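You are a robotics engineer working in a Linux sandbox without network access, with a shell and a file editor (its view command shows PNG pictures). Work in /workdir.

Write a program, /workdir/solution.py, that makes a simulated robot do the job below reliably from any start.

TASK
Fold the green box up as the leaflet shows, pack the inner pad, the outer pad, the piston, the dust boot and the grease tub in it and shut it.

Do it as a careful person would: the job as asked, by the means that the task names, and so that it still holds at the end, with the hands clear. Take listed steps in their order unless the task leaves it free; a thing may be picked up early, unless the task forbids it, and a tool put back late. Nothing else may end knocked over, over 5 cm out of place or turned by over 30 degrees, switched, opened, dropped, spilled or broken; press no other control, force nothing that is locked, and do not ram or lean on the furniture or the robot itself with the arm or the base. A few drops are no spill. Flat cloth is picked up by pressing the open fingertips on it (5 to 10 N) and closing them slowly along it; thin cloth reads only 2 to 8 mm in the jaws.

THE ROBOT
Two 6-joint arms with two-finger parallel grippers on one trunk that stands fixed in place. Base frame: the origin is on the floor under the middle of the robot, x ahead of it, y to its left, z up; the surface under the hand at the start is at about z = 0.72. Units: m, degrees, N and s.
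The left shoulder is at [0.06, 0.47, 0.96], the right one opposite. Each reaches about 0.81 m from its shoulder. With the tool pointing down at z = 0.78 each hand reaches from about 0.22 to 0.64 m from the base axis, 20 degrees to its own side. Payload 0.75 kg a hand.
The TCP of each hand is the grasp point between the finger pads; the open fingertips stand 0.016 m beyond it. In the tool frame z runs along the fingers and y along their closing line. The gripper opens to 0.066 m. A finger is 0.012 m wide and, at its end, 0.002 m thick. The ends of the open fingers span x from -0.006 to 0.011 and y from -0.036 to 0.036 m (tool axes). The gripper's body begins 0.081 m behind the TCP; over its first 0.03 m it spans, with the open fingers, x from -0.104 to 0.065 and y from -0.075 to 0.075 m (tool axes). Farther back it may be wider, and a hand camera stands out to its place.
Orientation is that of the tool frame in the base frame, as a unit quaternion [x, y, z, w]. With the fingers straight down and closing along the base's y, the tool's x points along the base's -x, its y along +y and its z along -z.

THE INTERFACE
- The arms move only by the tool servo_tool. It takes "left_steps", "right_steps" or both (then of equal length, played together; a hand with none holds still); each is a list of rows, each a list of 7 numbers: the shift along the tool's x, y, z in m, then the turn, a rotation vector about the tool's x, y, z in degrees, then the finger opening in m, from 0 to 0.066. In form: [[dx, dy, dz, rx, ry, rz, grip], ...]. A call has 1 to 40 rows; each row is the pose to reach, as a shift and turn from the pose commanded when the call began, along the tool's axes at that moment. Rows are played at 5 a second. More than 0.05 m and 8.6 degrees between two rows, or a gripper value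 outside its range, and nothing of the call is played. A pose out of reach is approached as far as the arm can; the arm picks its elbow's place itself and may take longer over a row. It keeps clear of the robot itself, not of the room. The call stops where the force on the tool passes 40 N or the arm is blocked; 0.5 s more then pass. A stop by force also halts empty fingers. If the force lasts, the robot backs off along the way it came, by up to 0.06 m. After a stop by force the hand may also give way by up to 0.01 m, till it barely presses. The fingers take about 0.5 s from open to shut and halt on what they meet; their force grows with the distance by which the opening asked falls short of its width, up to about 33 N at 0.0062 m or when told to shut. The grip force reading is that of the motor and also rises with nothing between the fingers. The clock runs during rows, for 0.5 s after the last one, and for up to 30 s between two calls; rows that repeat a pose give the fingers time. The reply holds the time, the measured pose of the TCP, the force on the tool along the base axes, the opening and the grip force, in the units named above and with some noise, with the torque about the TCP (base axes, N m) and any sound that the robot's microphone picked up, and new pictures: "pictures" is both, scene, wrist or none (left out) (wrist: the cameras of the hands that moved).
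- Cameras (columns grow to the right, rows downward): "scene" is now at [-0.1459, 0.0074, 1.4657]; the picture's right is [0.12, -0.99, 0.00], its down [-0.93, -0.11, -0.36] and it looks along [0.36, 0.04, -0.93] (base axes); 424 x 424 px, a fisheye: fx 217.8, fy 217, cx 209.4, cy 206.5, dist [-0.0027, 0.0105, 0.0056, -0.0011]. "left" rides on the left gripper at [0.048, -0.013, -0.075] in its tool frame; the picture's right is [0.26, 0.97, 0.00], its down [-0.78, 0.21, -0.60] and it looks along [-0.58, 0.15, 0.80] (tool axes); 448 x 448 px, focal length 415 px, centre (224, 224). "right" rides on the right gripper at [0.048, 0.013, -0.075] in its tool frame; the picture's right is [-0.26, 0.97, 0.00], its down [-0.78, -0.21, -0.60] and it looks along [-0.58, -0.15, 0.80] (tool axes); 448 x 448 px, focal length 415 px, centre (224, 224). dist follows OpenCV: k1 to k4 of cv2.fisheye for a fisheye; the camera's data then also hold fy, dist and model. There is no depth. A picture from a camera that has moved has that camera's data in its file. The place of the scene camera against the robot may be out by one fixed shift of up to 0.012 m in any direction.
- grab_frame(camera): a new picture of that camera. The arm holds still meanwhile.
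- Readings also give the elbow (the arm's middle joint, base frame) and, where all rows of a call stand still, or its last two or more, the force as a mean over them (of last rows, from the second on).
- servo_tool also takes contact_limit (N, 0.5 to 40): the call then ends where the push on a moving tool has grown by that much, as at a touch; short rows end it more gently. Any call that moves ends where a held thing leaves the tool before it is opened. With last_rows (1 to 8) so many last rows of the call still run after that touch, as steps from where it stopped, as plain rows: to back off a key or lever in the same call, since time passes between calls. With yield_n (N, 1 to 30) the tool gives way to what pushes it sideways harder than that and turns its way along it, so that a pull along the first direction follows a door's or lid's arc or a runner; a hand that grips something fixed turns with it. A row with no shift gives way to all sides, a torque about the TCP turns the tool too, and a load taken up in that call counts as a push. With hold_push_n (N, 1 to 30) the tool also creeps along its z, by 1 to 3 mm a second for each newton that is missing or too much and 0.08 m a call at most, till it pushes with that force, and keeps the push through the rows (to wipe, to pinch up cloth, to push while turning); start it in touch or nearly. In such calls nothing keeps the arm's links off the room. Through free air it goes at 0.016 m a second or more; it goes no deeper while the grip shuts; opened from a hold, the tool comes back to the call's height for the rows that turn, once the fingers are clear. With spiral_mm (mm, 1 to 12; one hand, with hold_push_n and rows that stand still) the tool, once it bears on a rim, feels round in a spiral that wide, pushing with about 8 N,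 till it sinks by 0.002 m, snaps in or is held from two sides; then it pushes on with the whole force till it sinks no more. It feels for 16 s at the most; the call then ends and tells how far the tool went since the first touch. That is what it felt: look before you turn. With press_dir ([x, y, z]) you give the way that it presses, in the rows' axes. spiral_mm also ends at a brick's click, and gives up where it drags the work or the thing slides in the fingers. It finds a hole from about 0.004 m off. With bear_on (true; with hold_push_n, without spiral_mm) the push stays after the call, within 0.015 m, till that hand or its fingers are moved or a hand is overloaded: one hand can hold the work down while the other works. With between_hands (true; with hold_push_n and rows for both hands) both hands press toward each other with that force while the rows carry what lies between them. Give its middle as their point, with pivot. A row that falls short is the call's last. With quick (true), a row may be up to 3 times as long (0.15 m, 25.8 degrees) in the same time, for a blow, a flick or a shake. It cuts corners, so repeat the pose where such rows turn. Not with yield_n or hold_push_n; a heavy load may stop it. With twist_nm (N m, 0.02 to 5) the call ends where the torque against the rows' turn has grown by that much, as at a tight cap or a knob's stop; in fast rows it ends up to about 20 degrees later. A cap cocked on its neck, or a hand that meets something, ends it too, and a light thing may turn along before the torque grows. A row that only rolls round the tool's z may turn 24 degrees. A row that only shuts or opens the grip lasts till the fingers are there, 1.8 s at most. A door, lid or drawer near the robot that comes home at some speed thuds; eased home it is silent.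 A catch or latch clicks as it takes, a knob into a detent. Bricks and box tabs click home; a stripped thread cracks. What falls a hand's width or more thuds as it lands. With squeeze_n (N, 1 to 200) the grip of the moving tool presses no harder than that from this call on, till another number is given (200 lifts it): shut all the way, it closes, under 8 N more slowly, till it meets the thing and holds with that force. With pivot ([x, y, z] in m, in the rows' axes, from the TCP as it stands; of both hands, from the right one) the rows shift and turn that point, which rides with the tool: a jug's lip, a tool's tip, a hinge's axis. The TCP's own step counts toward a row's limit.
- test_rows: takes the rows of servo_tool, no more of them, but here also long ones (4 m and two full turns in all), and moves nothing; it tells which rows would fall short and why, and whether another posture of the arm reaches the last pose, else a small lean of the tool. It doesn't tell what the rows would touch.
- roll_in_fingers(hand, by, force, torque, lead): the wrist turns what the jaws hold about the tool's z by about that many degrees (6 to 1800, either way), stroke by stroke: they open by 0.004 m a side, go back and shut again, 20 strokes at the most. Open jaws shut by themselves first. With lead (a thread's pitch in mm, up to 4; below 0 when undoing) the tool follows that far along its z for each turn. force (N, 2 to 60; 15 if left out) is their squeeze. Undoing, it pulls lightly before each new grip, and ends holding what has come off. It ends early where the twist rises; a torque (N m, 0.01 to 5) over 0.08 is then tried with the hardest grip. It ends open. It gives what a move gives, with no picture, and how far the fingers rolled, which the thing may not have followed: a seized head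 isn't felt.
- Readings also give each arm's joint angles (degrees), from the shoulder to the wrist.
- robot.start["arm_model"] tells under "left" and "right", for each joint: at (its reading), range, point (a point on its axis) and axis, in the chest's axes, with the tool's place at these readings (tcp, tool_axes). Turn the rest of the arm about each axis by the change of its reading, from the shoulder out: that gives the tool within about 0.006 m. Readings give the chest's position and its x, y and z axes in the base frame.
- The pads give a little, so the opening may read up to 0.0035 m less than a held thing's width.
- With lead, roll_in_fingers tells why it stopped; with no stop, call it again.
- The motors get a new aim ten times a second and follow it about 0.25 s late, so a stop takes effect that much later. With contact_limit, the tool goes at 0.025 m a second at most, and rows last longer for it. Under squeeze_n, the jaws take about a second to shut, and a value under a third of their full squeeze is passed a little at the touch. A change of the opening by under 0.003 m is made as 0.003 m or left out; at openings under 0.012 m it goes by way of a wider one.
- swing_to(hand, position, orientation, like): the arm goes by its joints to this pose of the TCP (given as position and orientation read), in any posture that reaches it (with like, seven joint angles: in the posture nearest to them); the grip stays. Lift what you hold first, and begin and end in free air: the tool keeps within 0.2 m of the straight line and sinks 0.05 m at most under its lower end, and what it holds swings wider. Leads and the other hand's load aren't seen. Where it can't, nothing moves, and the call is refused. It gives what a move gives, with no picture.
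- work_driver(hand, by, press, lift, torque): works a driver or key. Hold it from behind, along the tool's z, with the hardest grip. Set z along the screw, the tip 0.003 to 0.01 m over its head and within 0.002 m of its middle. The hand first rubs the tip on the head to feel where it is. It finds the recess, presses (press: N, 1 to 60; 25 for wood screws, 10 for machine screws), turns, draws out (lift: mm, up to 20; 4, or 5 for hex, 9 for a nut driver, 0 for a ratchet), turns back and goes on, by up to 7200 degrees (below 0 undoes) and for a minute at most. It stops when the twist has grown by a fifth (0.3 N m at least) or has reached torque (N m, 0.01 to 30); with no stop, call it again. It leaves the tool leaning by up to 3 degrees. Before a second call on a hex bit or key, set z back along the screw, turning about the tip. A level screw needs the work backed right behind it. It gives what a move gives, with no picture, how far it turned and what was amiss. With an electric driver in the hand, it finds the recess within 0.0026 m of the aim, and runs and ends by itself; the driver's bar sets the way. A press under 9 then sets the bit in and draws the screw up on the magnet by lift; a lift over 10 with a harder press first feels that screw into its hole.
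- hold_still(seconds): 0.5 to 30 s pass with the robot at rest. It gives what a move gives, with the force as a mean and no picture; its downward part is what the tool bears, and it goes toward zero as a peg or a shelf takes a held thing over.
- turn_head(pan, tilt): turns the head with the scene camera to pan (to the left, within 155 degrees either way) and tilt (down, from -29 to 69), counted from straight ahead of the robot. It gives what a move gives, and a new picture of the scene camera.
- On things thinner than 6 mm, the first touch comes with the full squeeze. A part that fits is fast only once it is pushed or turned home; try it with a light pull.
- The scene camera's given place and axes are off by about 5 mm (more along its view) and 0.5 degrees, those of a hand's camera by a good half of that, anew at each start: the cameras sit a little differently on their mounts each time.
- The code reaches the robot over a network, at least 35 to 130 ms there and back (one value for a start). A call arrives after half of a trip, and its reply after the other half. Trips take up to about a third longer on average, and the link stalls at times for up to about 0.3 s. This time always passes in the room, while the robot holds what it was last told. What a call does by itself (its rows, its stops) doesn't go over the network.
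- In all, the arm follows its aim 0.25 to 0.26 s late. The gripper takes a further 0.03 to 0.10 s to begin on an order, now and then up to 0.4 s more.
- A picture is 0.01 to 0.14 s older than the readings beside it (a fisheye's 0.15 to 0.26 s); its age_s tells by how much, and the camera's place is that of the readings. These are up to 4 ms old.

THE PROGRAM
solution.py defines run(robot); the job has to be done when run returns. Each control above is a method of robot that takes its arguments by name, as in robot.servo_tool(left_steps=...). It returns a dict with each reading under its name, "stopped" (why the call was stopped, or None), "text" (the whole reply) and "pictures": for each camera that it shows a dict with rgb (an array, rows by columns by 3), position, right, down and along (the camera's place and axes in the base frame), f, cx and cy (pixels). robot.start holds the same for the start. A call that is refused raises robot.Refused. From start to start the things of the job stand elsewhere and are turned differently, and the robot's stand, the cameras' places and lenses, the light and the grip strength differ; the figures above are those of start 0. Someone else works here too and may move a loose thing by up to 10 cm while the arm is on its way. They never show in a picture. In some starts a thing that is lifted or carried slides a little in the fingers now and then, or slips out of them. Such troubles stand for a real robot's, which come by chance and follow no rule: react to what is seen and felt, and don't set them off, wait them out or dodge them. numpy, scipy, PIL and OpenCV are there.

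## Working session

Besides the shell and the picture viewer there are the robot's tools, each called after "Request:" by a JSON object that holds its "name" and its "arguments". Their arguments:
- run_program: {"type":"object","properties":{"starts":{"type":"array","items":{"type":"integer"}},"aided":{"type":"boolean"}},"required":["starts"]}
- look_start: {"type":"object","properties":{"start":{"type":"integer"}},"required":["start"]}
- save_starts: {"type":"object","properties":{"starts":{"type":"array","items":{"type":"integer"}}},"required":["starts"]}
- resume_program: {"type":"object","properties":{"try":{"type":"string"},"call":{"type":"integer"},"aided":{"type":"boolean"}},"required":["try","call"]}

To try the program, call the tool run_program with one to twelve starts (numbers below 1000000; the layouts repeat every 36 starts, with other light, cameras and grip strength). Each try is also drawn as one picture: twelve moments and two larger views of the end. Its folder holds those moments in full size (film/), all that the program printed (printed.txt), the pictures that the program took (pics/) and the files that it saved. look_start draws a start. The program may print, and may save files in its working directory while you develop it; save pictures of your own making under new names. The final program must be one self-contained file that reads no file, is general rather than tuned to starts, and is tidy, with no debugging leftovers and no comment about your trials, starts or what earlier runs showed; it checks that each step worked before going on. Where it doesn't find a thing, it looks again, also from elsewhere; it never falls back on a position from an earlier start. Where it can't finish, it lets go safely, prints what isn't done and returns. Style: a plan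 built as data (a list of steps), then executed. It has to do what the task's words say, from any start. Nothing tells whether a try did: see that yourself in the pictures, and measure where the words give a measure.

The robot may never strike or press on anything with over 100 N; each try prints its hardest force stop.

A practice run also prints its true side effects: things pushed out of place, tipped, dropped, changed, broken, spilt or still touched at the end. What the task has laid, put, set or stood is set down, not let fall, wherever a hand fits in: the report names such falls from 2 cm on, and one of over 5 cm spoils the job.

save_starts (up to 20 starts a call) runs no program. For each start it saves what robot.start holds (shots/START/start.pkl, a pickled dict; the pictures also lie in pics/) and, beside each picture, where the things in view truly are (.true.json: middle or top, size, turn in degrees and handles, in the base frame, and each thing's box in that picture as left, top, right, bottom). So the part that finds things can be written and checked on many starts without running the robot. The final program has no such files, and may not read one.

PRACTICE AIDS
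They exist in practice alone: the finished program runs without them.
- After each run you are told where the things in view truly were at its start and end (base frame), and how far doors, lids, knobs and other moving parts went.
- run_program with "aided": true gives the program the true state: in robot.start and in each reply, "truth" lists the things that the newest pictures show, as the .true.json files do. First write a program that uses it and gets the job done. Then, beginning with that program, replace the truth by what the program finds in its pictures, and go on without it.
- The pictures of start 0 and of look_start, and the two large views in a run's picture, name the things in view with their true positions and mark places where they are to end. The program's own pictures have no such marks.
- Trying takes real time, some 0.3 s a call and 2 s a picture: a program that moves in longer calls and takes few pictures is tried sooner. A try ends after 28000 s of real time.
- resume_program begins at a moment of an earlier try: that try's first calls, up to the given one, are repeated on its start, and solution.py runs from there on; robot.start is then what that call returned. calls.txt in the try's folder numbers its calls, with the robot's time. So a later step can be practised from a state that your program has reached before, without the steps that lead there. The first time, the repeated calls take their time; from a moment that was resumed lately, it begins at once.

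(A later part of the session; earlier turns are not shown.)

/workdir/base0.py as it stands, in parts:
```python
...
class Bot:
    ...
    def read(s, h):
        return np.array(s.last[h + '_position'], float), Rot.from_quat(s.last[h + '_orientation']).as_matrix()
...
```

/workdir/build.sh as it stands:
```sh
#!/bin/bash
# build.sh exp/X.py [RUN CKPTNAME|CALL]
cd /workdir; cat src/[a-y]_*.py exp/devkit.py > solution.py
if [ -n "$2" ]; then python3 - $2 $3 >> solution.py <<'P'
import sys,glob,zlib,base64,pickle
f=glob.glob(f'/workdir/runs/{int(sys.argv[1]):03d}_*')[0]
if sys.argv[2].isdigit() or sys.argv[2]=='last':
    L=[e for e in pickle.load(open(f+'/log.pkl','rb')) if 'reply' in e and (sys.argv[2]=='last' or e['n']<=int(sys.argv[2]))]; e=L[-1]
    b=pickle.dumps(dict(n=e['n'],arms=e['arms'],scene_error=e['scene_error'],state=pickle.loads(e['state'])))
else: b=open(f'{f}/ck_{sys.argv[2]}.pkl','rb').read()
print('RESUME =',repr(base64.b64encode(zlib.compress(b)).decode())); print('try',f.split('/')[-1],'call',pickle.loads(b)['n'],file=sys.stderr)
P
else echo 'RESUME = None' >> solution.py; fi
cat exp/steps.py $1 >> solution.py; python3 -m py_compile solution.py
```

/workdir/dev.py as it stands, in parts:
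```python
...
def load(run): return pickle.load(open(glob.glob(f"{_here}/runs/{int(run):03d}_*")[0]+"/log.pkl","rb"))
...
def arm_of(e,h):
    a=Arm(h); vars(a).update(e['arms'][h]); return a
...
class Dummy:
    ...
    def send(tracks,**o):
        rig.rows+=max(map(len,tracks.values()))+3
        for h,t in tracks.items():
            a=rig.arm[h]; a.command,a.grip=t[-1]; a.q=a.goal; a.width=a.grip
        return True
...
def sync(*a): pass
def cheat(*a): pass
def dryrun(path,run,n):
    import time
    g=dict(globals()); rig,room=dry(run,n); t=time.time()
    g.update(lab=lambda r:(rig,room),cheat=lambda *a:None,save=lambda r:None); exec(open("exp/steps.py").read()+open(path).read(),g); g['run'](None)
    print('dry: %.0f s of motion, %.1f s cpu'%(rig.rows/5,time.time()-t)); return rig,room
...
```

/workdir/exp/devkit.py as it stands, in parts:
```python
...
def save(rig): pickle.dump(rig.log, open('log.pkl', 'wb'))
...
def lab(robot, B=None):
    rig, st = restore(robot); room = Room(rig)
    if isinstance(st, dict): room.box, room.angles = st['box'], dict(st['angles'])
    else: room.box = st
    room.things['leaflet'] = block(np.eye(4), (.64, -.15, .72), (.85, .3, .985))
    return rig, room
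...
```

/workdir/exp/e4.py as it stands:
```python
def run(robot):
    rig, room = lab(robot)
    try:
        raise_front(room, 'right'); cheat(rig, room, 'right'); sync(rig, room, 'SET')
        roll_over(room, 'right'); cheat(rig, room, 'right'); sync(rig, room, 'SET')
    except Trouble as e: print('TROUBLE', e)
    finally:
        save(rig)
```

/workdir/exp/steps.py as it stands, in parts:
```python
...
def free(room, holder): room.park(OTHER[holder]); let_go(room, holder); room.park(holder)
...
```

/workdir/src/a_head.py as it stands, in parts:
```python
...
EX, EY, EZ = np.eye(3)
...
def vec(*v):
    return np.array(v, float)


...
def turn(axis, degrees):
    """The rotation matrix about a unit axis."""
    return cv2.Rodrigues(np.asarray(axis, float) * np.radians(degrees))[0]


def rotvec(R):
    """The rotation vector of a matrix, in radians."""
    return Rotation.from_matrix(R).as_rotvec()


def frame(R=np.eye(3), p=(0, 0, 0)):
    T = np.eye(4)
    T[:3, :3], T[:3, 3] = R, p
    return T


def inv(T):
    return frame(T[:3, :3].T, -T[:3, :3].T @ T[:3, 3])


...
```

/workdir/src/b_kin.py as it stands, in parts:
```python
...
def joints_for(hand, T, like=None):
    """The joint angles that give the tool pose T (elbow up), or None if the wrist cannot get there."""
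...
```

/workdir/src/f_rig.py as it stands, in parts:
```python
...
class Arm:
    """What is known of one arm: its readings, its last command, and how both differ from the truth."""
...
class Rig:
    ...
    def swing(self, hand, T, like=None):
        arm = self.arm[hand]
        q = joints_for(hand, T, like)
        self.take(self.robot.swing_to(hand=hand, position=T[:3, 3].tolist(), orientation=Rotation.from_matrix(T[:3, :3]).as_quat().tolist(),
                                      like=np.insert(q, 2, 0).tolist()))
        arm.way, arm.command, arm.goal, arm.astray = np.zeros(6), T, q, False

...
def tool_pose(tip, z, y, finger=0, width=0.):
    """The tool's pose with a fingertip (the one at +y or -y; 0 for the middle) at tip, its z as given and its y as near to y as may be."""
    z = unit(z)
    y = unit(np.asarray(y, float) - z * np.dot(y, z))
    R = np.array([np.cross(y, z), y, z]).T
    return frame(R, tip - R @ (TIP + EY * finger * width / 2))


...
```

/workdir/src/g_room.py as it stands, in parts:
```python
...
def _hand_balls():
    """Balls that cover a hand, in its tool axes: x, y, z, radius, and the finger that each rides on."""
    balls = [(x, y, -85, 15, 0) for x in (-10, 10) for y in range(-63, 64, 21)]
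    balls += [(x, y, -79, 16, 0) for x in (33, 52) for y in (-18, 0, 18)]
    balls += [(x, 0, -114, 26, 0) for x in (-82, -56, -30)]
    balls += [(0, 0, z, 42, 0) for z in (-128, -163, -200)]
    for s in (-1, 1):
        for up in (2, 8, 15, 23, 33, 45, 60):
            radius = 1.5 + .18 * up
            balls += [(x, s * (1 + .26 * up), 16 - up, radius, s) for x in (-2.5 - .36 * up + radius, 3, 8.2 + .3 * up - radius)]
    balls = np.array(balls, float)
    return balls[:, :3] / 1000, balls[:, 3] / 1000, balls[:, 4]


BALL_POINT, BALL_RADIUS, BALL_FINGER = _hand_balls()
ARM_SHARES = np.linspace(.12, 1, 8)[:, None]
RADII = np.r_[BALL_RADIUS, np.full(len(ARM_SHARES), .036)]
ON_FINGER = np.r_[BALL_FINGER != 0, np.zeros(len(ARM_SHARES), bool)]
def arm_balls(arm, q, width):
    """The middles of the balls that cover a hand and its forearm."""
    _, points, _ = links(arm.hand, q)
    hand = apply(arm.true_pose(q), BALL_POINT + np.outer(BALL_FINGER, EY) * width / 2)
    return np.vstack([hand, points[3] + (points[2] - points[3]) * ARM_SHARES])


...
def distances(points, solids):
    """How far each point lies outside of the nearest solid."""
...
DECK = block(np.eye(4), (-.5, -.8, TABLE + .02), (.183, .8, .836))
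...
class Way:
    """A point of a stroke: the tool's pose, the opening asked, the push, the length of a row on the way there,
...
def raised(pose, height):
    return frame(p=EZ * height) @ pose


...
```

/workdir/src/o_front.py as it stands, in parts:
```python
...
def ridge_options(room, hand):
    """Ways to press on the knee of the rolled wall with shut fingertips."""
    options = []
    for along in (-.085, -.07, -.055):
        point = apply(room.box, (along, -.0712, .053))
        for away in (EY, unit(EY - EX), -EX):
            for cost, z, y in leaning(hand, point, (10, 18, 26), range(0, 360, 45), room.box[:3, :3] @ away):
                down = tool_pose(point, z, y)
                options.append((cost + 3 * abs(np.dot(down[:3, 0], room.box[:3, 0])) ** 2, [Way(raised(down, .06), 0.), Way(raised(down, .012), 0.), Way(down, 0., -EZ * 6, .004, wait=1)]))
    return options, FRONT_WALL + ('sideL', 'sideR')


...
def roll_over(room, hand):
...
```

Request:
{"name": "resume_program", "arguments": {"try": "051_start34", "call": 296, "aided": true}}

```text
start 34: the program ran to its end; ended at 657 s after 18 calls; force stops 0; side effects: pad box front is still touched; pad box inner is still touched; picture: runs/054_start34/film.png
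truly, at the start (base frame, m): green box middle [0.419, 0.02, 0.721], turned -4.0 degrees; inner pad middle [0.285, -0.14, 0.728], turned -55.0 degrees; green box inside top [0.419, 0.022, 0.723], turned -4.0 degrees; outer pad middle [0.587, -0.21, 0.728], turned -152.0 degrees; piston middle [0.32, -0.273, 0.733], turned 165.0 degrees; dust boot middle [0.4, -0.21, 0.728], turned -4.0 degrees; grease tub middle [0.615, -0.116, 0.732], turned -122.0 degrees; green box back wall middle [0.426, 0.12, 0.721], turned to -0.0 degrees (shut 90.0, open 0.0); green box left side middle [0.293, 0.028, 0.721], turned to 0.0 degrees (shut 90.0, open 0.0); green box front wall middle [0.412, -0.081, 0.721], turned to -0.0 degrees (shut 90.0, open 0.0); green box right side middle [0.544, 0.011, 0.721], turned to 0.0 degrees (shut 90.0, open 0.0); green box left back ear middle [0.3, 0.128, 0.721], turned to 0.0 degrees (shut 90.0, open 0.0); green box right back ear middle [0.551, 0.111, 0.721], turned to 0.0 degrees (shut 90.0, open 0.0); green box wall top middle [0.41, -0.108, 0.721], turned to -0.0 degrees (shut 90.0, open 0.0); green box lid middle [0.432, 0.216, 0.721], turned to 0.0 degrees (shut 90.0, open 0.0); green box left front ear middle [0.286, -0.074, 0.721], turned to -0.0 degrees (shut 90.0, open 0.0)
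truly, at the end (base frame, m): green box middle [0.397, 0.011, 0.721], turned -2.0 degrees; inner pad middle [0.284, -0.191, 0.728], turned -42.0 degrees; green box inside top [0.398, 0.013, 0.723], turned -2.0 degrees; outer pad middle [0.587, -0.21, 0.728], turned -152.0 degrees; piston middle [0.32, -0.273, 0.733], turned 165.0 degrees; dust boot middle [0.401, -0.211, 0.728], turned -6.0 degrees; grease tub middle [0.615, -0.116, 0.732], turned -122.0 degrees; green box inner wall middle [0.395, -0.056, 0.751], turned to 127.8 degrees (shut 90.0, open 0.0); green box front wall middle [0.395, -0.065, 0.746], turned to 90.6 degrees (shut 90.0, open 0.0); green box wall top middle [0.395, -0.062, 0.772], turned to 41.4 degrees (shut 90.0, open 0.0); green box right side middle [0.498, 0.007, 0.746], turned to 91.8 degrees (shut 90.0, open 0.0); green box left side middle [0.297, 0.015, 0.746], turned to 91.8 degrees (shut 90.0, open 0.0); green box right back ear middle [0.474, 0.082, 0.745], turned to 90.1 degrees (shut 90.0, open 0.0); green box back wall middle [0.401, 0.112, 0.722], turned to 0.1 degrees (shut 90.0, open 0.0); green box lid middle [0.405, 0.207, 0.722], turned to -0.2 degrees (shut 90.0, open 0.0); green box left lid wing middle [0.29, 0.215, 0.722], turned to 0.3 degrees (shut 90.0, open 0.0)
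truly, parts that move: green box back wall turns from 90 (shut) to 0 (open) degrees: -0 at the start, -0 to 0.2 on the way, 0.1 at the end; green box left side turns from 90 (shut) to 0 (open) degrees: 0 at the start, 0 to 91.9 on the way, 91.8 at the end; green box front wall turns from 90 (shut) to 0 (open) degrees: -0 at the start, -0.2 to 90.6 on the way, 90.6 at the end; green box right side turns from 90 (shut) to 0 (open) degrees: 0 at the start, 0 to 91.9 on the way, 91.8 at the end; green box left back ear turns from 90 (shut) to 0 (open) degrees: 0 at the start, 0 to 0 on the way, 0 at the end; green box right back ear turns from 90 (shut) to 0 (open) degrees: 0 at the start, 0 to 90.1 on the way, 90.1 at the end; green box wall top turns from 90 (shut) to 0 (open) degrees: -0 at the start, -0 to 41.4 on the way, 41.4 at the end; green box lid turns from 90 (shut) to 0 (open) degrees: 0 at the start, -0.2 to 0 on the way, -0.2 at the end
front wall right [ 0.03  0.59 -0.81] cost 0.04 slack 15 gap 42 q [ 29.  23. 117.  62.  33. -18.]
300 scoop      tip 1 -72 94.9 miss 0.9 0.0 0.9 F -10 -11 3 w 30.4 g 1 | bearR 90 fearR 90 front 70 inner 8 sideL 92 sideR 92 top 26 | 397 11 721 y-2 t0
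301 scoop      tip 2 -124 65.4 miss 1.7 1.5 2.8 F 10 10 1 w 1.9 g 21 | front 46 inner 4 top 17 | 397 11 721 y-2 t0
302 scoop      tip 1 -120 27.3 miss 1.3 2.9 -0.8 F -5 -14 17 w 1.9 g 21 | front -0 inner 90 top 22 | 397 11 721 y-2 t0
303 scoop      tip -0 -144 92.4 miss -0.2 -0.7 -2.7 F 9 8 -8 w 40.0 g 0 | front 15 inner 45 top 15 | 397 11 721 y-2 t0
304 SET        |  | 397 11 721 y-2 t0
pair 1.4722773717540791
roll right [ 0.03  0.57 -0.82] cost 0.61 slack 11 gap 21 q [ 25.  28. 111.  58.  36. -17.]
306 roll       tip 36 -75 56.5 miss 0.8 1.9 3.0 F -10 -11 5 w 17.9 g 0 | front 85 inner 51 top 19 | 397 11 721 y-2 t0
307 roll       tip 36 -68 50.9 miss 0.5 0.0 1.2 F -10 -10 8 w 21.1 g 0 | front 90 inner 67 top 25 | 397 11 721 y-2 t0
308 roll       tip 35 -66 40.3 miss -0.1 0.3 -0.3 F -11 -16 10 w 22.1 g 3 | inner 98 top 34 | 397 11 721 y-2 t0
309 roll       tip 36 -67 26.6 miss 1.2 1.1 3.4 F 1 -4 11 w 22.4 g 5 | fearR 93 inner 120 top 32 | 397 11 721 y-2 t0
310 roll       tip 38 -69 22.5 miss 2.6 1.7 5.3 F 2 -1 11 w 16.6 g 5 | fearR 90 inner 130 top 33 | 397 11 721 y-2 t0
311 pinch      tip 38 -69 20.3 miss 2.6 1.3 3.1 F 3 2 10 w 15.7 g 8 | top 36 | 397 11 721 y-2 t0
ridge left [ 0.21 -0.23 -0.95] cost 0.62 slack 24 gap 13 q [ 66.  40.  71.  -5.  51. -24.]
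[-0.085 -0.071  0.053] [ 0.07  0.97 -0.22]
stopped: None ['row 18 (row 18: the arm would meet the other arm; short by 0.021 m and 0.0 degrees)']
TROUBLE the left hand was stopped on its way
```

```bash
cd /workdir; cat src/b_kin.py | sed -n 1,51p; cat > /tmp/t.py <<'P'
import sys; sys.path.insert(0,'/workdir')
from dev import *
for run in (52,54):
  for e in load(run):
    if 'reply' in e and any('out of reach' in k for k in e['reply']):
        print(run,e['n'],e['reply']['text'][-900:] if run==54 else '')
        L,R=arm_of(e,'left'),arm_of(e,'right')
        a,b=arm_balls(L,L.q,L.width),arm_balls(R,R.q,R.width)
        D=np.linalg.norm(a[:,None]-b,axis=2)-RADII-RADII[:,None]; i,j=np.unravel_index(D.argmin(),D.shape)
        print('gap',D.min(),i,j,len(BALL_POINT),BALL_POINT[min(i,len(BALL_POINT)-1)],BALL_POINT[min(j,len(BALL_POINT)-1)]); print(L.read,R.read,L.q,R.q)
P
python3 /tmp/t.py; grep -l "meet the other" runs/*/printed.txt
```

```text
# ---------------------------------------------------------------- the arms' geometry

UPPER, ELBOW_SET, FORE, HAND = np.hypot(.3, .06), np.degrees(np.arctan2(.06, .3)), .3, .2
Q_LOW, Q_HIGH = vec(-175, -104, 2, -175, -105, -175), vec(175, 70, 178, 175, 126, 175)
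SIDE = {'left': 1., 'right': -1.}
SHOULDER = {h: vec(.06, .47 * SIDE[h], .96) for h in HANDS}
MIRROR = np.diag([1., -1., 1.])


def links(hand, q):
    """The tool's pose, and a point and the axis of each joint, at the joint angles q (degrees)."""
    s = SIDE[hand]
    A = turn(EZ, -s * q[0])
    elbow = SHOULDER[hand] + A @ turn(EY, q[1] + ELBOW_SET) @ EZ * UPPER
    B = A @ turn(EY, q[1] + q[2] - 90)
    wrist = elbow + B[:, 0] * FORE
    C = B @ turn(EX, -s * q[3]) @ turn(EY, q[4])
    T = frame(C @ turn(EX, -s * q[5]) @ turn(EY, 90), wrist + C[:, 0] * HAND)
    points = np.array([SHOULDER[hand], SHOULDER[hand], elbow, wrist, wrist, wrist])
    axes = np.array([-s * EZ, A[:, 1], A[:, 1], -s * B[:, 0], C[:, 1], -s * C[:, 0]])
    return T, points, axes


def jacobian(hand, q):
    """Shift and turn of the TCP for each radian of each joint."""
    T, points, axes = links(hand, q)
    return np.vstack([np.cross(axes, T[:3, 3] - points).T, axes.T])


def joints_for(hand, T, like=None):
    """The joint angles that give the tool pose T (elbow up), or None if the wrist cannot get there."""
    s = SIDE[hand]
    w = T[:3, 3] - T[:3, 2] * HAND - SHOULDER[hand]
    d = np.linalg.norm(w)
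    if not .05 < d < UPPER + FORE - 1e-4:
        return None
    q0 = -s * np.degrees(np.arctan2(w[1], w[0]))
    rise = np.degrees(np.arcsin(w[2] / d))
    q1 = 90 - rise - np.degrees(np.arccos((UPPER ** 2 + d * d - FORE ** 2) / (2 * UPPER * d))) - ELBOW_SET
    q2 = 180 + ELBOW_SET - np.degrees(np.arccos((UPPER ** 2 + FORE ** 2 - d * d) / (2 * UPPER * FORE)))
    M = (turn(EZ, -s * q0) @ turn(EY, q1 + q2 - 90)).T @ T[:3, :3] @ turn(EY, -90)
    a, b, c = np.degrees([np.arctan2(M[1, 0], -M[2, 0]), np.arccos(np.clip(M[0, 0], -1, 1)), np.arctan2(M[0, 1], M[0, 2])])
    both = [vec(q0, q1, q2, -s * a, b, -s * c), vec(q0, q1, q2, wrap(180 - s * a), -b, wrap(180 - s * c))]
    return both[0] if like is None else min(both, key=lambda q: np.abs(q - like).sum())


def slack(q):
    """How many degrees the joints have left to their limits; a nearly straight elbow or wrist counts as a limit."""
    return -90. if q is None else min((q - Q_LOW).min(), (Q_HIGH - q).min(), q[2] - ELBOW_SET - 10, abs(q[4]) - 9)


52 334 
gap 0.012987539020764494 58 18 68 [ 0.009  0.007 -0.007] [ 0.052  0.    -0.079]
[[ 0.735  0.595  0.327  0.302]
 [ 0.678 -0.631 -0.376 -0.05 ]
 [-0.017  0.498 -0.867  0.841]
 [ 0.     0.     0.     1.   ]] [[-0.997  0.078  0.011  0.393]
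 [ 0.077  0.995 -0.068 -0.054]
 [-0.017 -0.067 -0.998  0.771]
 [ 0.     0.     0.     1.   ]] [ 68.271  35.299  85.907 -18.106  31.729 -55.6  ] [52.47  51.415 64.334 -3.21  66.966 58.2  ]
54 313 ntact_force: [-6.8, 16.1, 1.3]
left_torque: [0.33, 0.24, 0.03]
left_gripper_width: 0.0
left_grasp_force: 16.3
left_joint angles: [65.7, 36.2, 0.0, 74.8, -5.2, 51.5, -24.4]
left_elbow: [0.1529, 0.2649, 1.1672]
left hand out of reach, approached as far as the arm can: row 18 (row 18: the arm would meet the other arm; short by 0.021 m and 0.0 degrees)
right_position: [0.4314, -0.0552, 0.7567]
right_orientation: [0.038, 0.998, -0.04, 0.01]
right_contact_force: [2.4, 1.2, 10.0]
right_torque: [-0.12, 0.25, 0.03]
right_gripper_width: 0.0144
right_grasp_force: 7.5
right_joint angles: [49.5, 58.7, 0.0, 52.7, -3.9, 71.6, 55.1]
right_elbow: [0.2468, -0.2518, 1.065]
left joints allow a turn about the tool's z of: [0.0, -10.0]
chest position: [-0.0002, 0.0001, 0.96]
chest axes: [[1.0, 0.0, 0.0001], [0.0, 1.0, 0.0], [-0.0001, 0.0, 1.0]]
head pan, tilt: [10.1, 58.0]
stops so far: 1, the hardest at 40 N
gap 0.017772782138833314 6 68 68 [-0.01   0.063 -0.085] [ 0.014  0.017 -0.044]
[[ 0.067  0.98   0.187  0.305]
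 [ 0.969 -0.02  -0.244 -0.04 ]
 [-0.236  0.198 -0.951  0.869]
 [ 0.     0.     0.     1.   ]] [[-0.997  0.077  0.017  0.431]
 [ 0.075  0.994 -0.081 -0.055]
 [-0.023 -0.079 -0.997  0.757]
 [ 0.     0.     0.     1.   ]] [ 65.719  36.181  74.852  -5.193  51.545 -24.4  ] [49.491 58.629 52.691 -3.904 71.626 55.1  ]
runs/052_start34/printed.txt
runs/054_start34/printed.txt
```

```bash
cd /workdir; cat > exp/e5.py <<'P'
def run(robot):
    rig, room = lab(robot)
    rng = np.random.default_rng(0); out = []
    L, R = rig.arm['left'], rig.arm['right']
    for a in (L, R): a.errors = np.zeros(15)
    rig.swing('left', tool_pose((.33, .25, .92), -EZ, EY))
    for z, y, grip in ((-EZ, EY, .01), (vec(0, .45, -.9), EX, 0.), (vec(.2, .2, -.9), vec(1, 1, 0), .05)):
        rig.swing('right', tool_pose((.38, -.05, .80), z, y)); rig.send({'right': [(R.command, grip)] * 3})
        for k in range(70):
            for _ in range(50):
                a = rng.uniform(20, 200); way = turn(EZ, a) @ EX
                lean = turn(np.cross(EZ, turn(EZ, rng.uniform(60, 180)) @ EX), rng.uniform(0, 35)); h = rng.choice([0, 0, .02, .05, .1])
                poses = [tool_pose(vec(.38, -.05, .80 + h) + way * d, lean @ -EZ, lean @ turn(EZ, roll) @ EY) for roll in [rng.uniform(0, 360)] for d in np.linspace(.2, .008, 39)]
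                qs = [joints_for('left', T) for T in poses]
                if min(map(slack, qs)) > 5 and abs(qs[0][5]) < 150 and min(distances(arm_balls(L, q, 0), [DECK]).min() for q in qs) > .06: break
            else: continue
            g = float(rng.choice([0, .04]))
            rows = [[*D[:3, 3].tolist(), *np.degrees(rotvec(D[:3, :3])).tolist(), g] for D in (inv(L.command) @ T for T in poses)]
            try: r = rig.robot.test_rows(left_steps=rows)
            except Exception as e: print(e); continue
            out.append(dict(qs=qs, g=g, qr=R.q, cr=R.command, wr=R.width, text=r['text']))
            if k < 3: print(r['text'][:600])
    pickle.dump(out, open('pairs.pkl', 'wb'))
P
./build.sh exp/e5.py 6 cal
```

```text
try 006_start34 call 26
```

Request:
{"name": "resume_program", "arguments": {"try": "006_start34", "call": 26, "aided": true}}

```text
start 34: the program ran to its end; ended at 74 s after 217 calls; force stops 0; side effects: none; picture: runs/055_start34/film.png
truly, at the start (base frame, m): green box middle [0.419, 0.02, 0.721], turned -4.0 degrees; inner pad middle [0.285, -0.14, 0.728], turned -55.0 degrees; green box inside top [0.419, 0.022, 0.723], turned -4.0 degrees; outer pad middle [0.587, -0.21, 0.728], turned -152.0 degrees; piston middle [0.32, -0.273, 0.733], turned 165.0 degrees; dust boot middle [0.4, -0.21, 0.728], turned -4.0 degrees; grease tub middle [0.615, -0.116, 0.732], turned -122.0 degrees; green box back wall middle [0.426, 0.12, 0.721], turned to -0.0 degrees (shut 90.0, open 0.0); green box left side middle [0.293, 0.028, 0.721], turned to 0.0 degrees (shut 90.0, open 0.0); green box front wall middle [0.412, -0.081, 0.721], turned to -0.0 degrees (shut 90.0, open 0.0); green box right side middle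 [0.544, 0.011, 0.721], turned to 0.0 degrees (shut 90.0, open 0.0); green box left back ear middle [0.3, 0.128, 0.721], turned to 0.0 degrees (shut 90.0, open 0.0); green box right back ear middle [0.551, 0.111, 0.721], turned to 0.0 degrees (shut 90.0, open 0.0); green box wall top middle [0.41, -0.108, 0.721], turned to -0.0 degrees (shut 90.0, open 0.0); green box lid middle [0.432, 0.216, 0.721], turned to 0.0 degrees (shut 90.0, open 0.0); green box left front ear middle [0.286, -0.074, 0.721], turned to -0.0 degrees (shut 90.0, open 0.0)
truly, at the end (base frame, m): green box middle [0.419, 0.02, 0.721], turned -4.0 degrees; inner pad middle [0.285, -0.14, 0.728], turned -55.0 degrees; green box inside top [0.419, 0.022, 0.723], turned -4.0 degrees; outer pad middle [0.587, -0.21, 0.728], turned -152.0 degrees; piston middle [0.32, -0.273, 0.733], turned 165.0 degrees; dust boot middle [0.4, -0.21, 0.728], turned -4.0 degrees; green box front wall middle [0.412, -0.081, 0.721], turned to -0.0 degrees (shut 90.0, open 0.0); green box wall top middle [0.41, -0.108, 0.721], turned to -0.0 degrees (shut 90.0, open 0.0); green box inner wall middle [0.408, -0.135, 0.721], turned to -0.0 degrees (shut 90.0, open 0.0); green box left front ear middle [0.286, -0.074, 0.721], turned to -0.0 degrees (shut 90.0, open 0.0); green box left side middle [0.293, 0.028, 0.721], turned to 0.0 degrees (shut 90.0, open 0.0); green box right front ear middle [0.537, -0.091, 0.721], turned to -0.0 degrees (shut 90.0, open 0.0); green box right side middle [0.544, 0.011, 0.721], turned to 0.0 degrees (shut 90.0, open 0.0); green box back wall middle [0.426, 0.12, 0.721], turned to -0.0 degrees (shut 90.0, open 0.0); green box left lid wing middle [0.317, 0.227, 0.721], turned to 0.0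 degrees (shut 90.0, open 0.0); green box left back ear middle [0.3, 0.128, 0.721], turned to 0.0 degrees (shut 90.0, open 0.0)
truly, parts that move: green box back wall turns from 90 (shut) to 0 (open) degrees: -0 at the start, -0 to -0 on the way, -0 at the end; green box left side turns from 90 (shut) to 0 (open) degrees: 0 at the start, 0 to 0 on the way, 0 at the end; green box front wall turns from 90 (shut) to 0 (open) degrees: -0 at the start, -0 to -0 on the way, -0 at the end; green box right side turns from 90 (shut) to 0 (open) degrees: 0 at the start, 0 to 0 on the way, 0 at the end; green box left back ear turns from 90 (shut) to 0 (open) degrees: 0 at the start, 0 to 0 on the way, 0 at the end; green box right back ear turns from 90 (shut) to 0 (open) degrees: 0 at the start, 0 to 0 on the way, 0 at the end; green box wall top turns from 90 (shut) to 0 (open) degrees: -0 at the start, -0 to -0 on the way, -0 at the end; green box lid turns from 90 (shut) to 0 (open) degrees: 0 at the start, 0 to 0 on the way, 0 at the end
left hand would fall short: row 27, 28, 29, 30, 31, 32, 33, 34, 35, 36, 37, 38, 39 (row 27: the arm would meet the other arm; short by 0.005 m and 0.0 degrees; no clear posture reaches the last pose from here)
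left hand would fall short: row 26, 27, 28, 29, 30, 31, 32, 33, 34, 35, 36, 37, 38, 39 (row 26: the arm would meet the other arm; short by 0.004 m and 0.0 degrees; no clear posture reaches the last pose from here; it does with the tool turned by [-14.0, -26.0, 2.0] degrees about the base axes)
left hand would fall short: row 17, 18, 19, 20, 21, 22, 23, 24, 25, 26, 27, 28, 29, 30, 31, 32, 33, 34, 35, 36, 37, 38, 39 (row 17: the arm would meet the other arm; short by 0.003 m and 0.0 degrees; no clear posture reaches the last pose from here; it does with the tool turned by [-30.0, -3.0, -1.0] degrees about the base axes)
every row is in reach
every row is in reach
every row is in reach
left hand would fall short: row 23, 24, 25, 26, 27, 28, 29, 30, 31, 32, 33, 34, 35, 36, 37, 38, 39 (row 23: the arm would meet the other arm; short by 0.008 m and 0.0 degrees; no clear posture reaches the last pose from here; it does with the tool turned by [-30.0, 2.0, -2.0] degrees about the base axes)
every row is in reach
every row is in reach
```

```bash
cd /workdir; cat > /tmp/t.py <<'P'
import sys; sys.path.insert(0,'/workdir')
from dev import *
out=pickle.load(open('runs/055_start34/pairs.pkl','rb')); L,R=Arm('left'),Arm('right')
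def part(i):
    if i>=len(BALL_POINT): return 'fore%d'%(i-len(BALL_POINT))
    return 'rail' if i<14 else 'cam' if i<20 else 'mount' if i<23 else 'wrist%d'%(i-23) if i<26 else 'finger'
rows=[];free=[]
for o in out:
    m=re.search(r'\(row (\d+): the arm would meet the other',o['text'])
    qr=joints_for('right',o['cr']); b=arm_balls(R,qr,o['wr'])
    def gap(k):
        a=arm_balls(L,o['qs'][k],o['g']); D=np.linalg.norm(a[:,None]-b,axis=2)-RADII-RADII[:,None]; i,j=np.unravel_index(D.argmin(),D.shape); return D.min()*1000,*sorted((part(i),part(j)))
    if m:
        k=int(m[1])-1
        if k>0: rows.append(gap(k))
    elif 'every row' in o['text']: free.append(gap(38))
from collections import defaultdict
d=defaultdict(list)
for g,a,b in rows: d[a,b].append(round(g))
for k in sorted(d): print(k,sorted(d[k]))
print(len(free),sorted(free)[:12])
P
python3 /tmp/t.py
```

```text
('cam', 'cam') [-27]
('cam', 'finger') [-23, -23, -21, -20, -19, -18, -17, -14, -13, -12, -11, -8, -4]
('cam', 'rail') [-26, -26, -24, -24, -8]
('cam', 'wrist0') [-39, -34, -34, -32, -28, -27, -22]
('finger', 'finger') [-16]
('finger', 'rail') [-23, -23, -22, -21, -21, -19, -18, -17, -16, -16, -15, -15, -15, -14, -14, -10, -7, -5, -3, 5]
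('fore0', 'rail') [-11]
('fore1', 'mount') [8, 13, 17]
('fore2', 'mount') [15]
('mount', 'mount') [-36, -31, -22]
('mount', 'rail') [-26]
('mount', 'wrist0') [-20, -18, -15, -13, -13, -11, -9, -8, -8, -6, -4, 0, 0, 0, 1, 2, 4]
('mount', 'wrist1') [-2, 1, 1, 9]
('mount', 'wrist2') [-14, -13, -13, -12, -11, 1]
('rail', 'rail') [-26, -24, -24, -23, -23, -18, -17, -15]
('rail', 'wrist0') [-38, -31, -29, -28, -28, -26, -26, -26, -25, -25, -24, -20, -18, -18, -17, -16, -15, -8, -8]
('rail', 'wrist2') [-13, -13, -13, -10, -5, -5, -2]
85 [(np.float64(-36.81287797161287), 'cam', 'wrist0'), (np.float64(-36.741776105613454), 'cam', 'wrist0'), (np.float64(-34.17351023478703), 'cam', 'wrist0'), (np.float64(-34.05010290966212), 'cam', 'wrist0'), (np.float64(-31.33136433927103), 'cam', 'cam'), (np.float64(-30.91812648331662), 'cam', 'wrist0'), (np.float64(-30.354566533198327), 'rail', 'wrist0'), (np.float64(-30.073374354823123), 'rail', 'wrist0'), (np.float64(-29.615128263646486), 'cam', 'wrist1'), (np.float64(-29.208024025720135), 'rail', 'wrist0'), (np.float64(-28.96018872752984), 'cam', 'cam'), (np.float64(-28.596224947245723), 'cam', 'cam')]
```

```bash
cd /workdir; python3 - <<'P'
s=open('src/g_room.py').read()
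s=s.replace("RADII = np.r_[BALL_RADIUS, np.full(len(ARM_SHARES), .036)]","RADII = np.r_[BALL_RADIUS, .056, .056, .053, .044, .04, .04, .04, .04]")
s=s.replace("balls += [(0, 0, z, 42, 0) for z in (-128, -163, -200)]","balls += [(0, 0, z, radius, 0) for z, radius in ((-128, 42), (-163, 46), (-200, 44))]")
open('src/g_room.py','w').write(s)
s=open('src/o_front.py').read()
s=s.replace("[Way(raised(down, .06), 0.), Way(raised(down, .012), 0.), Way(down, 0., -EZ * 6, .004, wait=1)]","[Way(frame(p=room.box[:3, :3] @ (0, .04, .03)) @ down, 0.), Way(raised(down, .012), 0.), Way(down, 0., -EZ * 6, .004, wait=1)]")
s=s.replace("3 * abs(np.dot(down[:3, 0], room.box[:3, 0])) ** 2","3 * abs(np.dot(down[:3, 0], room.box[:3, 0])) ** 4")
open('src/o_front.py','w').write(s)
P
cat > /tmp/t.py <<'P'
import sys; sys.path.insert(0,'/workdir')
from dev import *
dryrun('exp/e4.py',51,296)
P
python3 /tmp/t.py | head -5
cat > exp/e6.py <<'P'
def run(robot):
    rig, room = lab(robot)
    try:
        roll_over(room, 'right'); cheat(rig, room, 'right'); sync(rig, room, 'SET')
    except Trouble as e: print('TROUBLE', e)
    finally:
        save(rig)
P
./build.sh exp/e4.py 51 296
```

```text
front wall right [ 0.03  0.59 -0.81] cost 0.04 slack 15 gap 42 q [ 29.  23. 117.  62.  33. -18.]
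pair 1.351839080012508
roll right [ 0.03  0.57 -0.82] cost 0.60 slack 11 gap 21 q [ 24.  27. 112.  57.  36. -17.]
ridge left [ 0.31 -0.02 -0.95] cost 0.61 slack 17 gap 16 q [ 69.  42.  74. -17.  58. -16.]
[-0.085 -0.071  0.053] [0.05 1.   0.  ]try 051_start34 call 295
```

Request:
{"name": "resume_program", "arguments": {"try": "051_start34", "call": 296, "aided": true}}

```text
start 34: the program ran to its end; ended at 684 s after 38 calls; force stops 0; side effects: pad box front is still touched; pad box inner is still touched; pad box left side is still touched; picture: runs/056_start34/film.png
truly, at the start (base frame, m): green box middle [0.419, 0.02, 0.721], turned -4.0 degrees; inner pad middle [0.285, -0.14, 0.728], turned -55.0 degrees; green box inside top [0.419, 0.022, 0.723], turned -4.0 degrees; outer pad middle [0.587, -0.21, 0.728], turned -152.0 degrees; piston middle [0.32, -0.273, 0.733], turned 165.0 degrees; dust boot middle [0.4, -0.21, 0.728], turned -4.0 degrees; grease tub middle [0.615, -0.116, 0.732], turned -122.0 degrees; green box back wall middle [0.426, 0.12, 0.721], turned to -0.0 degrees (shut 90.0, open 0.0); green box left side middle [0.293, 0.028, 0.721], turned to 0.0 degrees (shut 90.0, open 0.0); green box front wall middle [0.412, -0.081, 0.721], turned to -0.0 degrees (shut 90.0, open 0.0); green box right side middle [0.544, 0.011, 0.721], turned to 0.0 degrees (shut 90.0, open 0.0); green box left back ear middle [0.3, 0.128, 0.721], turned to 0.0 degrees (shut 90.0, open 0.0); green box right back ear middle [0.551, 0.111, 0.721], turned to 0.0 degrees (shut 90.0, open 0.0); green box wall top middle [0.41, -0.108, 0.721], turned to -0.0 degrees (shut 90.0, open 0.0); green box lid middle [0.432, 0.216, 0.721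], turned to 0.0 degrees (shut 90.0, open 0.0); green box left front ear middle [0.286, -0.074, 0.721], turned to -0.0 degrees (shut 90.0, open 0.0)
truly, at the end (base frame, m): green box middle [0.403, -0.001, 0.796], turned 4.0 degrees; inner pad middle [0.284, -0.191, 0.728], turned -42.0 degrees; outer pad middle [0.587, -0.21, 0.728], turned -152.0 degrees; piston middle [0.32, -0.273, 0.733], turned 165.0 degrees; green box inner wall middle [0.391, -0.06, 0.831], turned to 103.1 degrees (shut 90.0, open 0.0); green box front wall middle [0.395, -0.077, 0.825], turned to 87.3 degrees (shut 90.0, open 0.0); green box wall top middle [0.384, -0.073, 0.849], turned to 49.3 degrees (shut 90.0, open 0.0); green box left side middle [0.301, -0.006, 0.776], turned to 91.4 degrees (shut 90.0, open 0.0); green box right side middle [0.484, 0.007, 0.86], turned to 91.8 degrees (shut 90.0, open 0.0); green box back wall middle [0.4, 0.099, 0.786], turned to 1.6 degrees (shut 90.0, open 0.0); green box left lid wing middle [0.291, 0.189, 0.733], turned to 0.4 degrees (shut 90.0, open 0.0); green box lid middle [0.395, 0.194, 0.781], turned to 1.3 degrees (shut 90.0, open 0.0); green box right lid wing middle [0.5, 0.205, 0.829], turned to 0.4 degrees (shut 90.0, open 0.0); coolant outlet middle [0.283, -0.373, 0.749], turned -90.0 degrees; green box lid flap middle [0.391, 0.285, 0.776], turned to 0.2 degrees (shut 90.0, open 0.0); leaflet middle [0.711, 0.167, 0.853], turned -82.0 degrees
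truly, parts that move: green box back wall turns from 90 (shut) to 0 (open) degrees: -0 at the start, -0.9 to 1.6 on the way, 1.6 at the end; green box left side turns from 90 (shut) to 0 (open) degrees: 0 at the start, 0 to 91.9 on the way, 91.4 at the end; green box front wall turns from 90 (shut) to 0 (open) degrees: -0 at the start, -0.2 to 90.6 on the way, 87.3 at the end; green box right side turns from 90 (shut) to 0 (open) degrees: 0 at the start, 0 to 91.9 on the way, 91.8 at the end; green box left back ear turns from 90 (shut) to 0 (open) degrees: 0 at the start, 0 to 0 on the way, 0 at the end; green box right back ear turns from 90 (shut) to 0 (open) degrees: 0 at the start, 0 to 90.1 on the way, 90.1 at the end; green box wall top turns from 90 (shut) to 0 (open) degrees: -0 at the start, -0 to 69.7 on the way, 49.3 at the end; green box lid turns from 90 (shut) to 0 (open) degrees: 0 at the start, -0.1 to 1.3 on the way, 1.3 at the end
 gap 42 q [ 29.  23. 117.  62.  33. -18.]
300 scoop      tip 1 -72 94.8 miss 0.8 -0.3 0.8 F -10 -11 3 w 30.4 g 1 | bearR 90 fearR 90 front 70 inner 8 sideL 92 sideR 92 top 26 | 397 11 721 y-2 t0
301 scoop      tip 2 -124 64.9 miss 2.0 0.8 2.3 F 9 11 0 w 1.9 g 21 | front 44 inner 5 top 17 | 397 11 721 y-2 t0
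302 scoop      tip 2 -120 27.5 miss 1.5 2.9 -0.5 F -5 -14 16 w 1.9 g 21 | front -0 inner 90 top 21 | 397 11 721 y-2 t0
303 scoop      tip 1 -144 93.0 miss 0.8 -1.0 -2.0 F 10 10 -8 w 40.0 g 0 | front 15 inner 45 top 15 | 397 11 721 y-2 t0
304 SET        |  | 397 11 721 y-2 t0
pair 1.3531943547682
roll right [ 0.03  0.57 -0.82] cost 0.60 slack 11 gap 21 q [ 25.  28. 112.  58.  36. -17.]
306 roll       tip 35 -76 56.4 miss 0.4 0.9 2.9 F -10 -11 6 w 17.9 g 0 | front 86 inner 49 top 18 | 397 11 721 y-2 t0
307 roll       tip 35 -69 49.8 miss 0.4 -0.6 0.2 F -9 -9 8 w 22.1 g 0 | front 90 inner 69 top 26 | 397 11 721 y-2 t0
308 roll       tip 35 -67 39.3 miss -0.4 -0.5 -1.3 F -12 -17 11 w 20.2 g 3 | inner 104 top 33 | 397 11 721 y-2 t0
309 roll       tip 34 -68 21.9 miss -0.6 0.2 -1.2 F -10 -16 7 w 21.8 g 3 | inner 129 top 27 | 397 11 721 y-2 t0
310 roll       tip 35 -69 18.4 miss -0.0 1.7 1.2 F 6 6 12 w 17.0 g 8 | inner 131 top 34 | 397 11 721 y-2 t0
311 pinch      tip 35 -69 16.5 miss 0.3 1.0 -0.6 F 6 8 9 w 16.0 g 8 | inner 129 top 38 | 397 11 721 y-2 t0
ridge left [ 0.31 -0.02 -0.95] cost 0.61 slack 17 gap 16 q [ 69.  42.  73. -17.  58. -16.]
[-0.085 -0.071  0.053] [0.05 1.   0.  ]
317 touch      tip -87 -72 54.3 miss -1.7 -0.5 1.3 F 3 -8 15 w 0.0 g 17 | inner 125 top 47 | 397 11 722 y-2 t0
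319 press      tip -88 -71 53.8 miss -1.7 -0.4 0.8 F 5 -12 21 w 0.0 g 16 | inner 123 top 52 | 397 11 722 y-2 t1
   w 0.0122
321 press      tip -87 -71 53.0 miss -1.5 0.1 -0.0 F 4 -14 25 w 0.0 g 17 | inner 120 top 59 | 397 12 722 y-2 t1
   w 0.0096
323 press      tip -88 -70 52.7 miss -1.7 0.5 -0.3 F 5 -13 28 w 0.0 g 16 | inner 116 top 64 | 397 12 722 y-2 t0
   w 0.0096
325 squeeze    tip 34 -73 12.3 miss 0.5 -1.4 -4.9 F 10 13 12 w 9.0 g 21 | inner 113 top 67 | 397 12 721 y-2 t0
327 wait       tip -87 -70 52.1 miss -1.5 0.7 -0.9 F 1 -2 28 w 0.0 g 17 | inner 110 top 70 | 397 12 721 y-2 t0
329 open       tip 33 -76 8.5 miss -1.3 -4.7 -8.6 F -11 -14 0 w 30.1 g 0 | inner 106 | 397 12 722 y-2 t0
331 off        tip -87 -67 69.2 miss -1.2 -2.7 4.2 F -2 5 -7 w 0.0 g 16 | front 88 inner 102 top 52 | 398 2 721 y-4 t0
333 SET        | back 2 inner 103 lid 1 top 49 | 403 -1 795 y4 t25
```

```bash
cd /workdir; for r in 032 033 034 035 036 037 038 039 040 041; do f=runs/${r}_start34/printed.txt; n=$(grep -c " roll " $f); echo "== $r $n"; grep -E " roll " $f | sed -E 's/miss.*F/F/; s/\| [0-9]+ -?[0-9]+ 7.*//' | cut -c1-130 | tail -9; done
```

```text
== 032 0
== 033 0
== 034 0
== 035 0
== 036 9
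280 roll       tip -1 -85 70.5 F -11 -12 4 w 36.5 g 0 | front 86 inner 5 top 19 
281 roll       tip -1 -68 55.4 F -11 -12 10 w 50.2 g 0 | fearR 98 front 91 inner 15 sideR 79 top 42 
282 roll       tip -1 -61 45.0 F -12 -13 10 w 42.2 g 0 | fearR 104 inner 18 sideR 84 top 67 
283 roll       tip -1 -62 39.1 F -13 -14 11 w 38.4 g 1 | fearR 103 inner 37 sideR 89 top 71 
284 roll       tip -1 -62 36.4 F -12 -14 9 w 31.4 g 4 | fearR 93 front 90 inner 51 sideR 87 top 72 
285 roll       tip 0 -66 34.1 F -16 -22 12 w 22.4 g 8 | fearR 92 inner 70 
286 roll       tip 2 -70 31.5 F -15 -21 12 w 12.2 g 8 | fearR 90 inner 100 
287 roll       tip 2 -71 31.3 F -12 -19 15 w 8.6 g 21 | fearL 90 inner 111 sideR 88 top 69 
288 roll       tip -2 -73 94.1 F 0 -0 -8 w 25.6 g 0 | fearR 88 front 51 inner 58 sideR 78 top 40 
== 037 10
290 roll       tip 18 -65 41.7 F -10 -9 11 w 42.6 g 2 | fearR 105 front 89 inner 18 sideR 86 top 74 
291 roll       tip 18 -66 33.3 F -9 -10 10 w 39.0 g 1 | fearR 97 inner 44 sideR 90 top 75 
292 roll       tip 15 -63 23.9 F -6 -8 7 w 35.5 g 1 | fearR 91 inner 60 sideR 88 
293 roll       tip 12 -63 11.5 F -12 -16 6 w 34.9 g 6 | fearR 90 front 88 inner 74 top 74 
294 roll       tip 13 -64 7.3 F -3 -4 0 w 30.1 g 2 | front 89 inner 84 top 71 
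295 roll       tip 20 -68 8.0 F -4 -7 1 w 11.8 g 5 | inner 109 top 69 
296 roll       tip 20 -70 7.7 F 18 16 -9 w 11.8 g 4 |  
297 roll       tip 20 -71 7.8 F 16 14 -6 w 9.3 g 21 | front 90 inner 111 
298 roll       tip 19 -69 108.8 F -0 1 -9 w 31.4 g 0 | back 1 fearR 87 front 51 inner 60 sideR 78 top 42 wingL 1 
== 038 10
289 roll       tip 17 -65 40.1 F -9 -9 10 w 42.6 g 2 | front 88 inner 16 sideR 88 top 79 
290 roll       tip 18 -65 36.5 F -11 -12 11 w 39.4 g 1 | inner 21 sideR 92 top 88 
291 roll       tip 19 -62 36.2 F -13 -17 16 w 36.8 g 3 | front 89 inner 28 top 86 
292 roll       tip 19 -61 25.4 F -11 -15 7 w 36.2 g 3 | fearL 92 front 91 inner 34 sideR 90 top 98 
293 roll       tip 20 -64 23.2 F -11 -20 13 w 28.2 g 7 | inner 47 
294 roll       tip 21 -66 21.5 F 10 11 6 w 22.1 g 12 | inner 58 
295 roll       tip 21 -66 21.6 F 9 10 4 w 21.4 g 20 | inner 59 
296 roll       tip 21 -66 21.5 F -6 -11 5 w 21.4 g 19 |  
297 roll       tip 18 -73 98.5 F -0 0 -8 w 30.4 g 0 | fearL 90 front 52 inner 31 sideR 78 top 56 
== 039 8
293 roll       tip 20 -61 19.6 F -12 -22 11 w 36.5 g 5 | fearR 92 front 91 inner 41 sideL 92 sideR 90 top 98 
294 roll       tip 23 -59 16.9 F -3 -9 13 w 36.5 g 5 | inner 43 
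295 roll       tip 23 -59 16.8 F -3 -9 11 w 36.8 g 6 |  
296 roll       tip 25 -63 16.9 F -7 -10 -0 w 24.6 g 6 | inner 58 
297 roll       tip 25 -63 19.0 F 16 15 -9 w 24.0 g 11 | fearR 91 
298 roll       tip 23 -64 18.9 F 17 19 -9 w 23.0 g 19 | inner 60 top 97 
299 roll       tip 23 -65 18.1 F 7 6 0 w 23.0 g 19 |  
300 roll       tip 22 -71 108.1 F 0 0 -8 w 28.5 g 0 | fearR 88 front 52 inner 32 sideR 78 top 57 
== 040 8
288 roll       tip -2 -61 57.6 F -7 -9 10 w 53.8 g 1 | fearR 99 front 91 inner 16 sideL 90 sideR 79 top 46 
289 roll       tip -1 -56 43.5 F -8 -9 7 w 50.6 g 1 | fearR 105 sideR 85 top 71 
290 roll       tip -1 -59 35.5 F -10 -12 8 w 43.2 g 2 | fearR 100 front 89 sideR 92 top 91 
291 roll       tip -1 -64 30.0 F -12 -18 9 w 31.7 g 4 | fearR 93 front 91 inner 34 sideR 90 top 96 
292 roll       tip 2 -67 29.3 F 6 4 0 w 21.1 g 10 | inner 52 top 98 
293 roll       tip 3 -68 29.4 F 12 12 0 w 17.9 g 20 | fearR 92 inner 59 
294 roll       tip 3 -68 29.2 F 5 2 16 w 17.6 g 20 |  
295 roll       tip -1 -76 107.9 F 0 1 -7 w 29.8 g 0 | fearR 88 front 52 inner 31 sideR 78 top 56 
== 041 0
```

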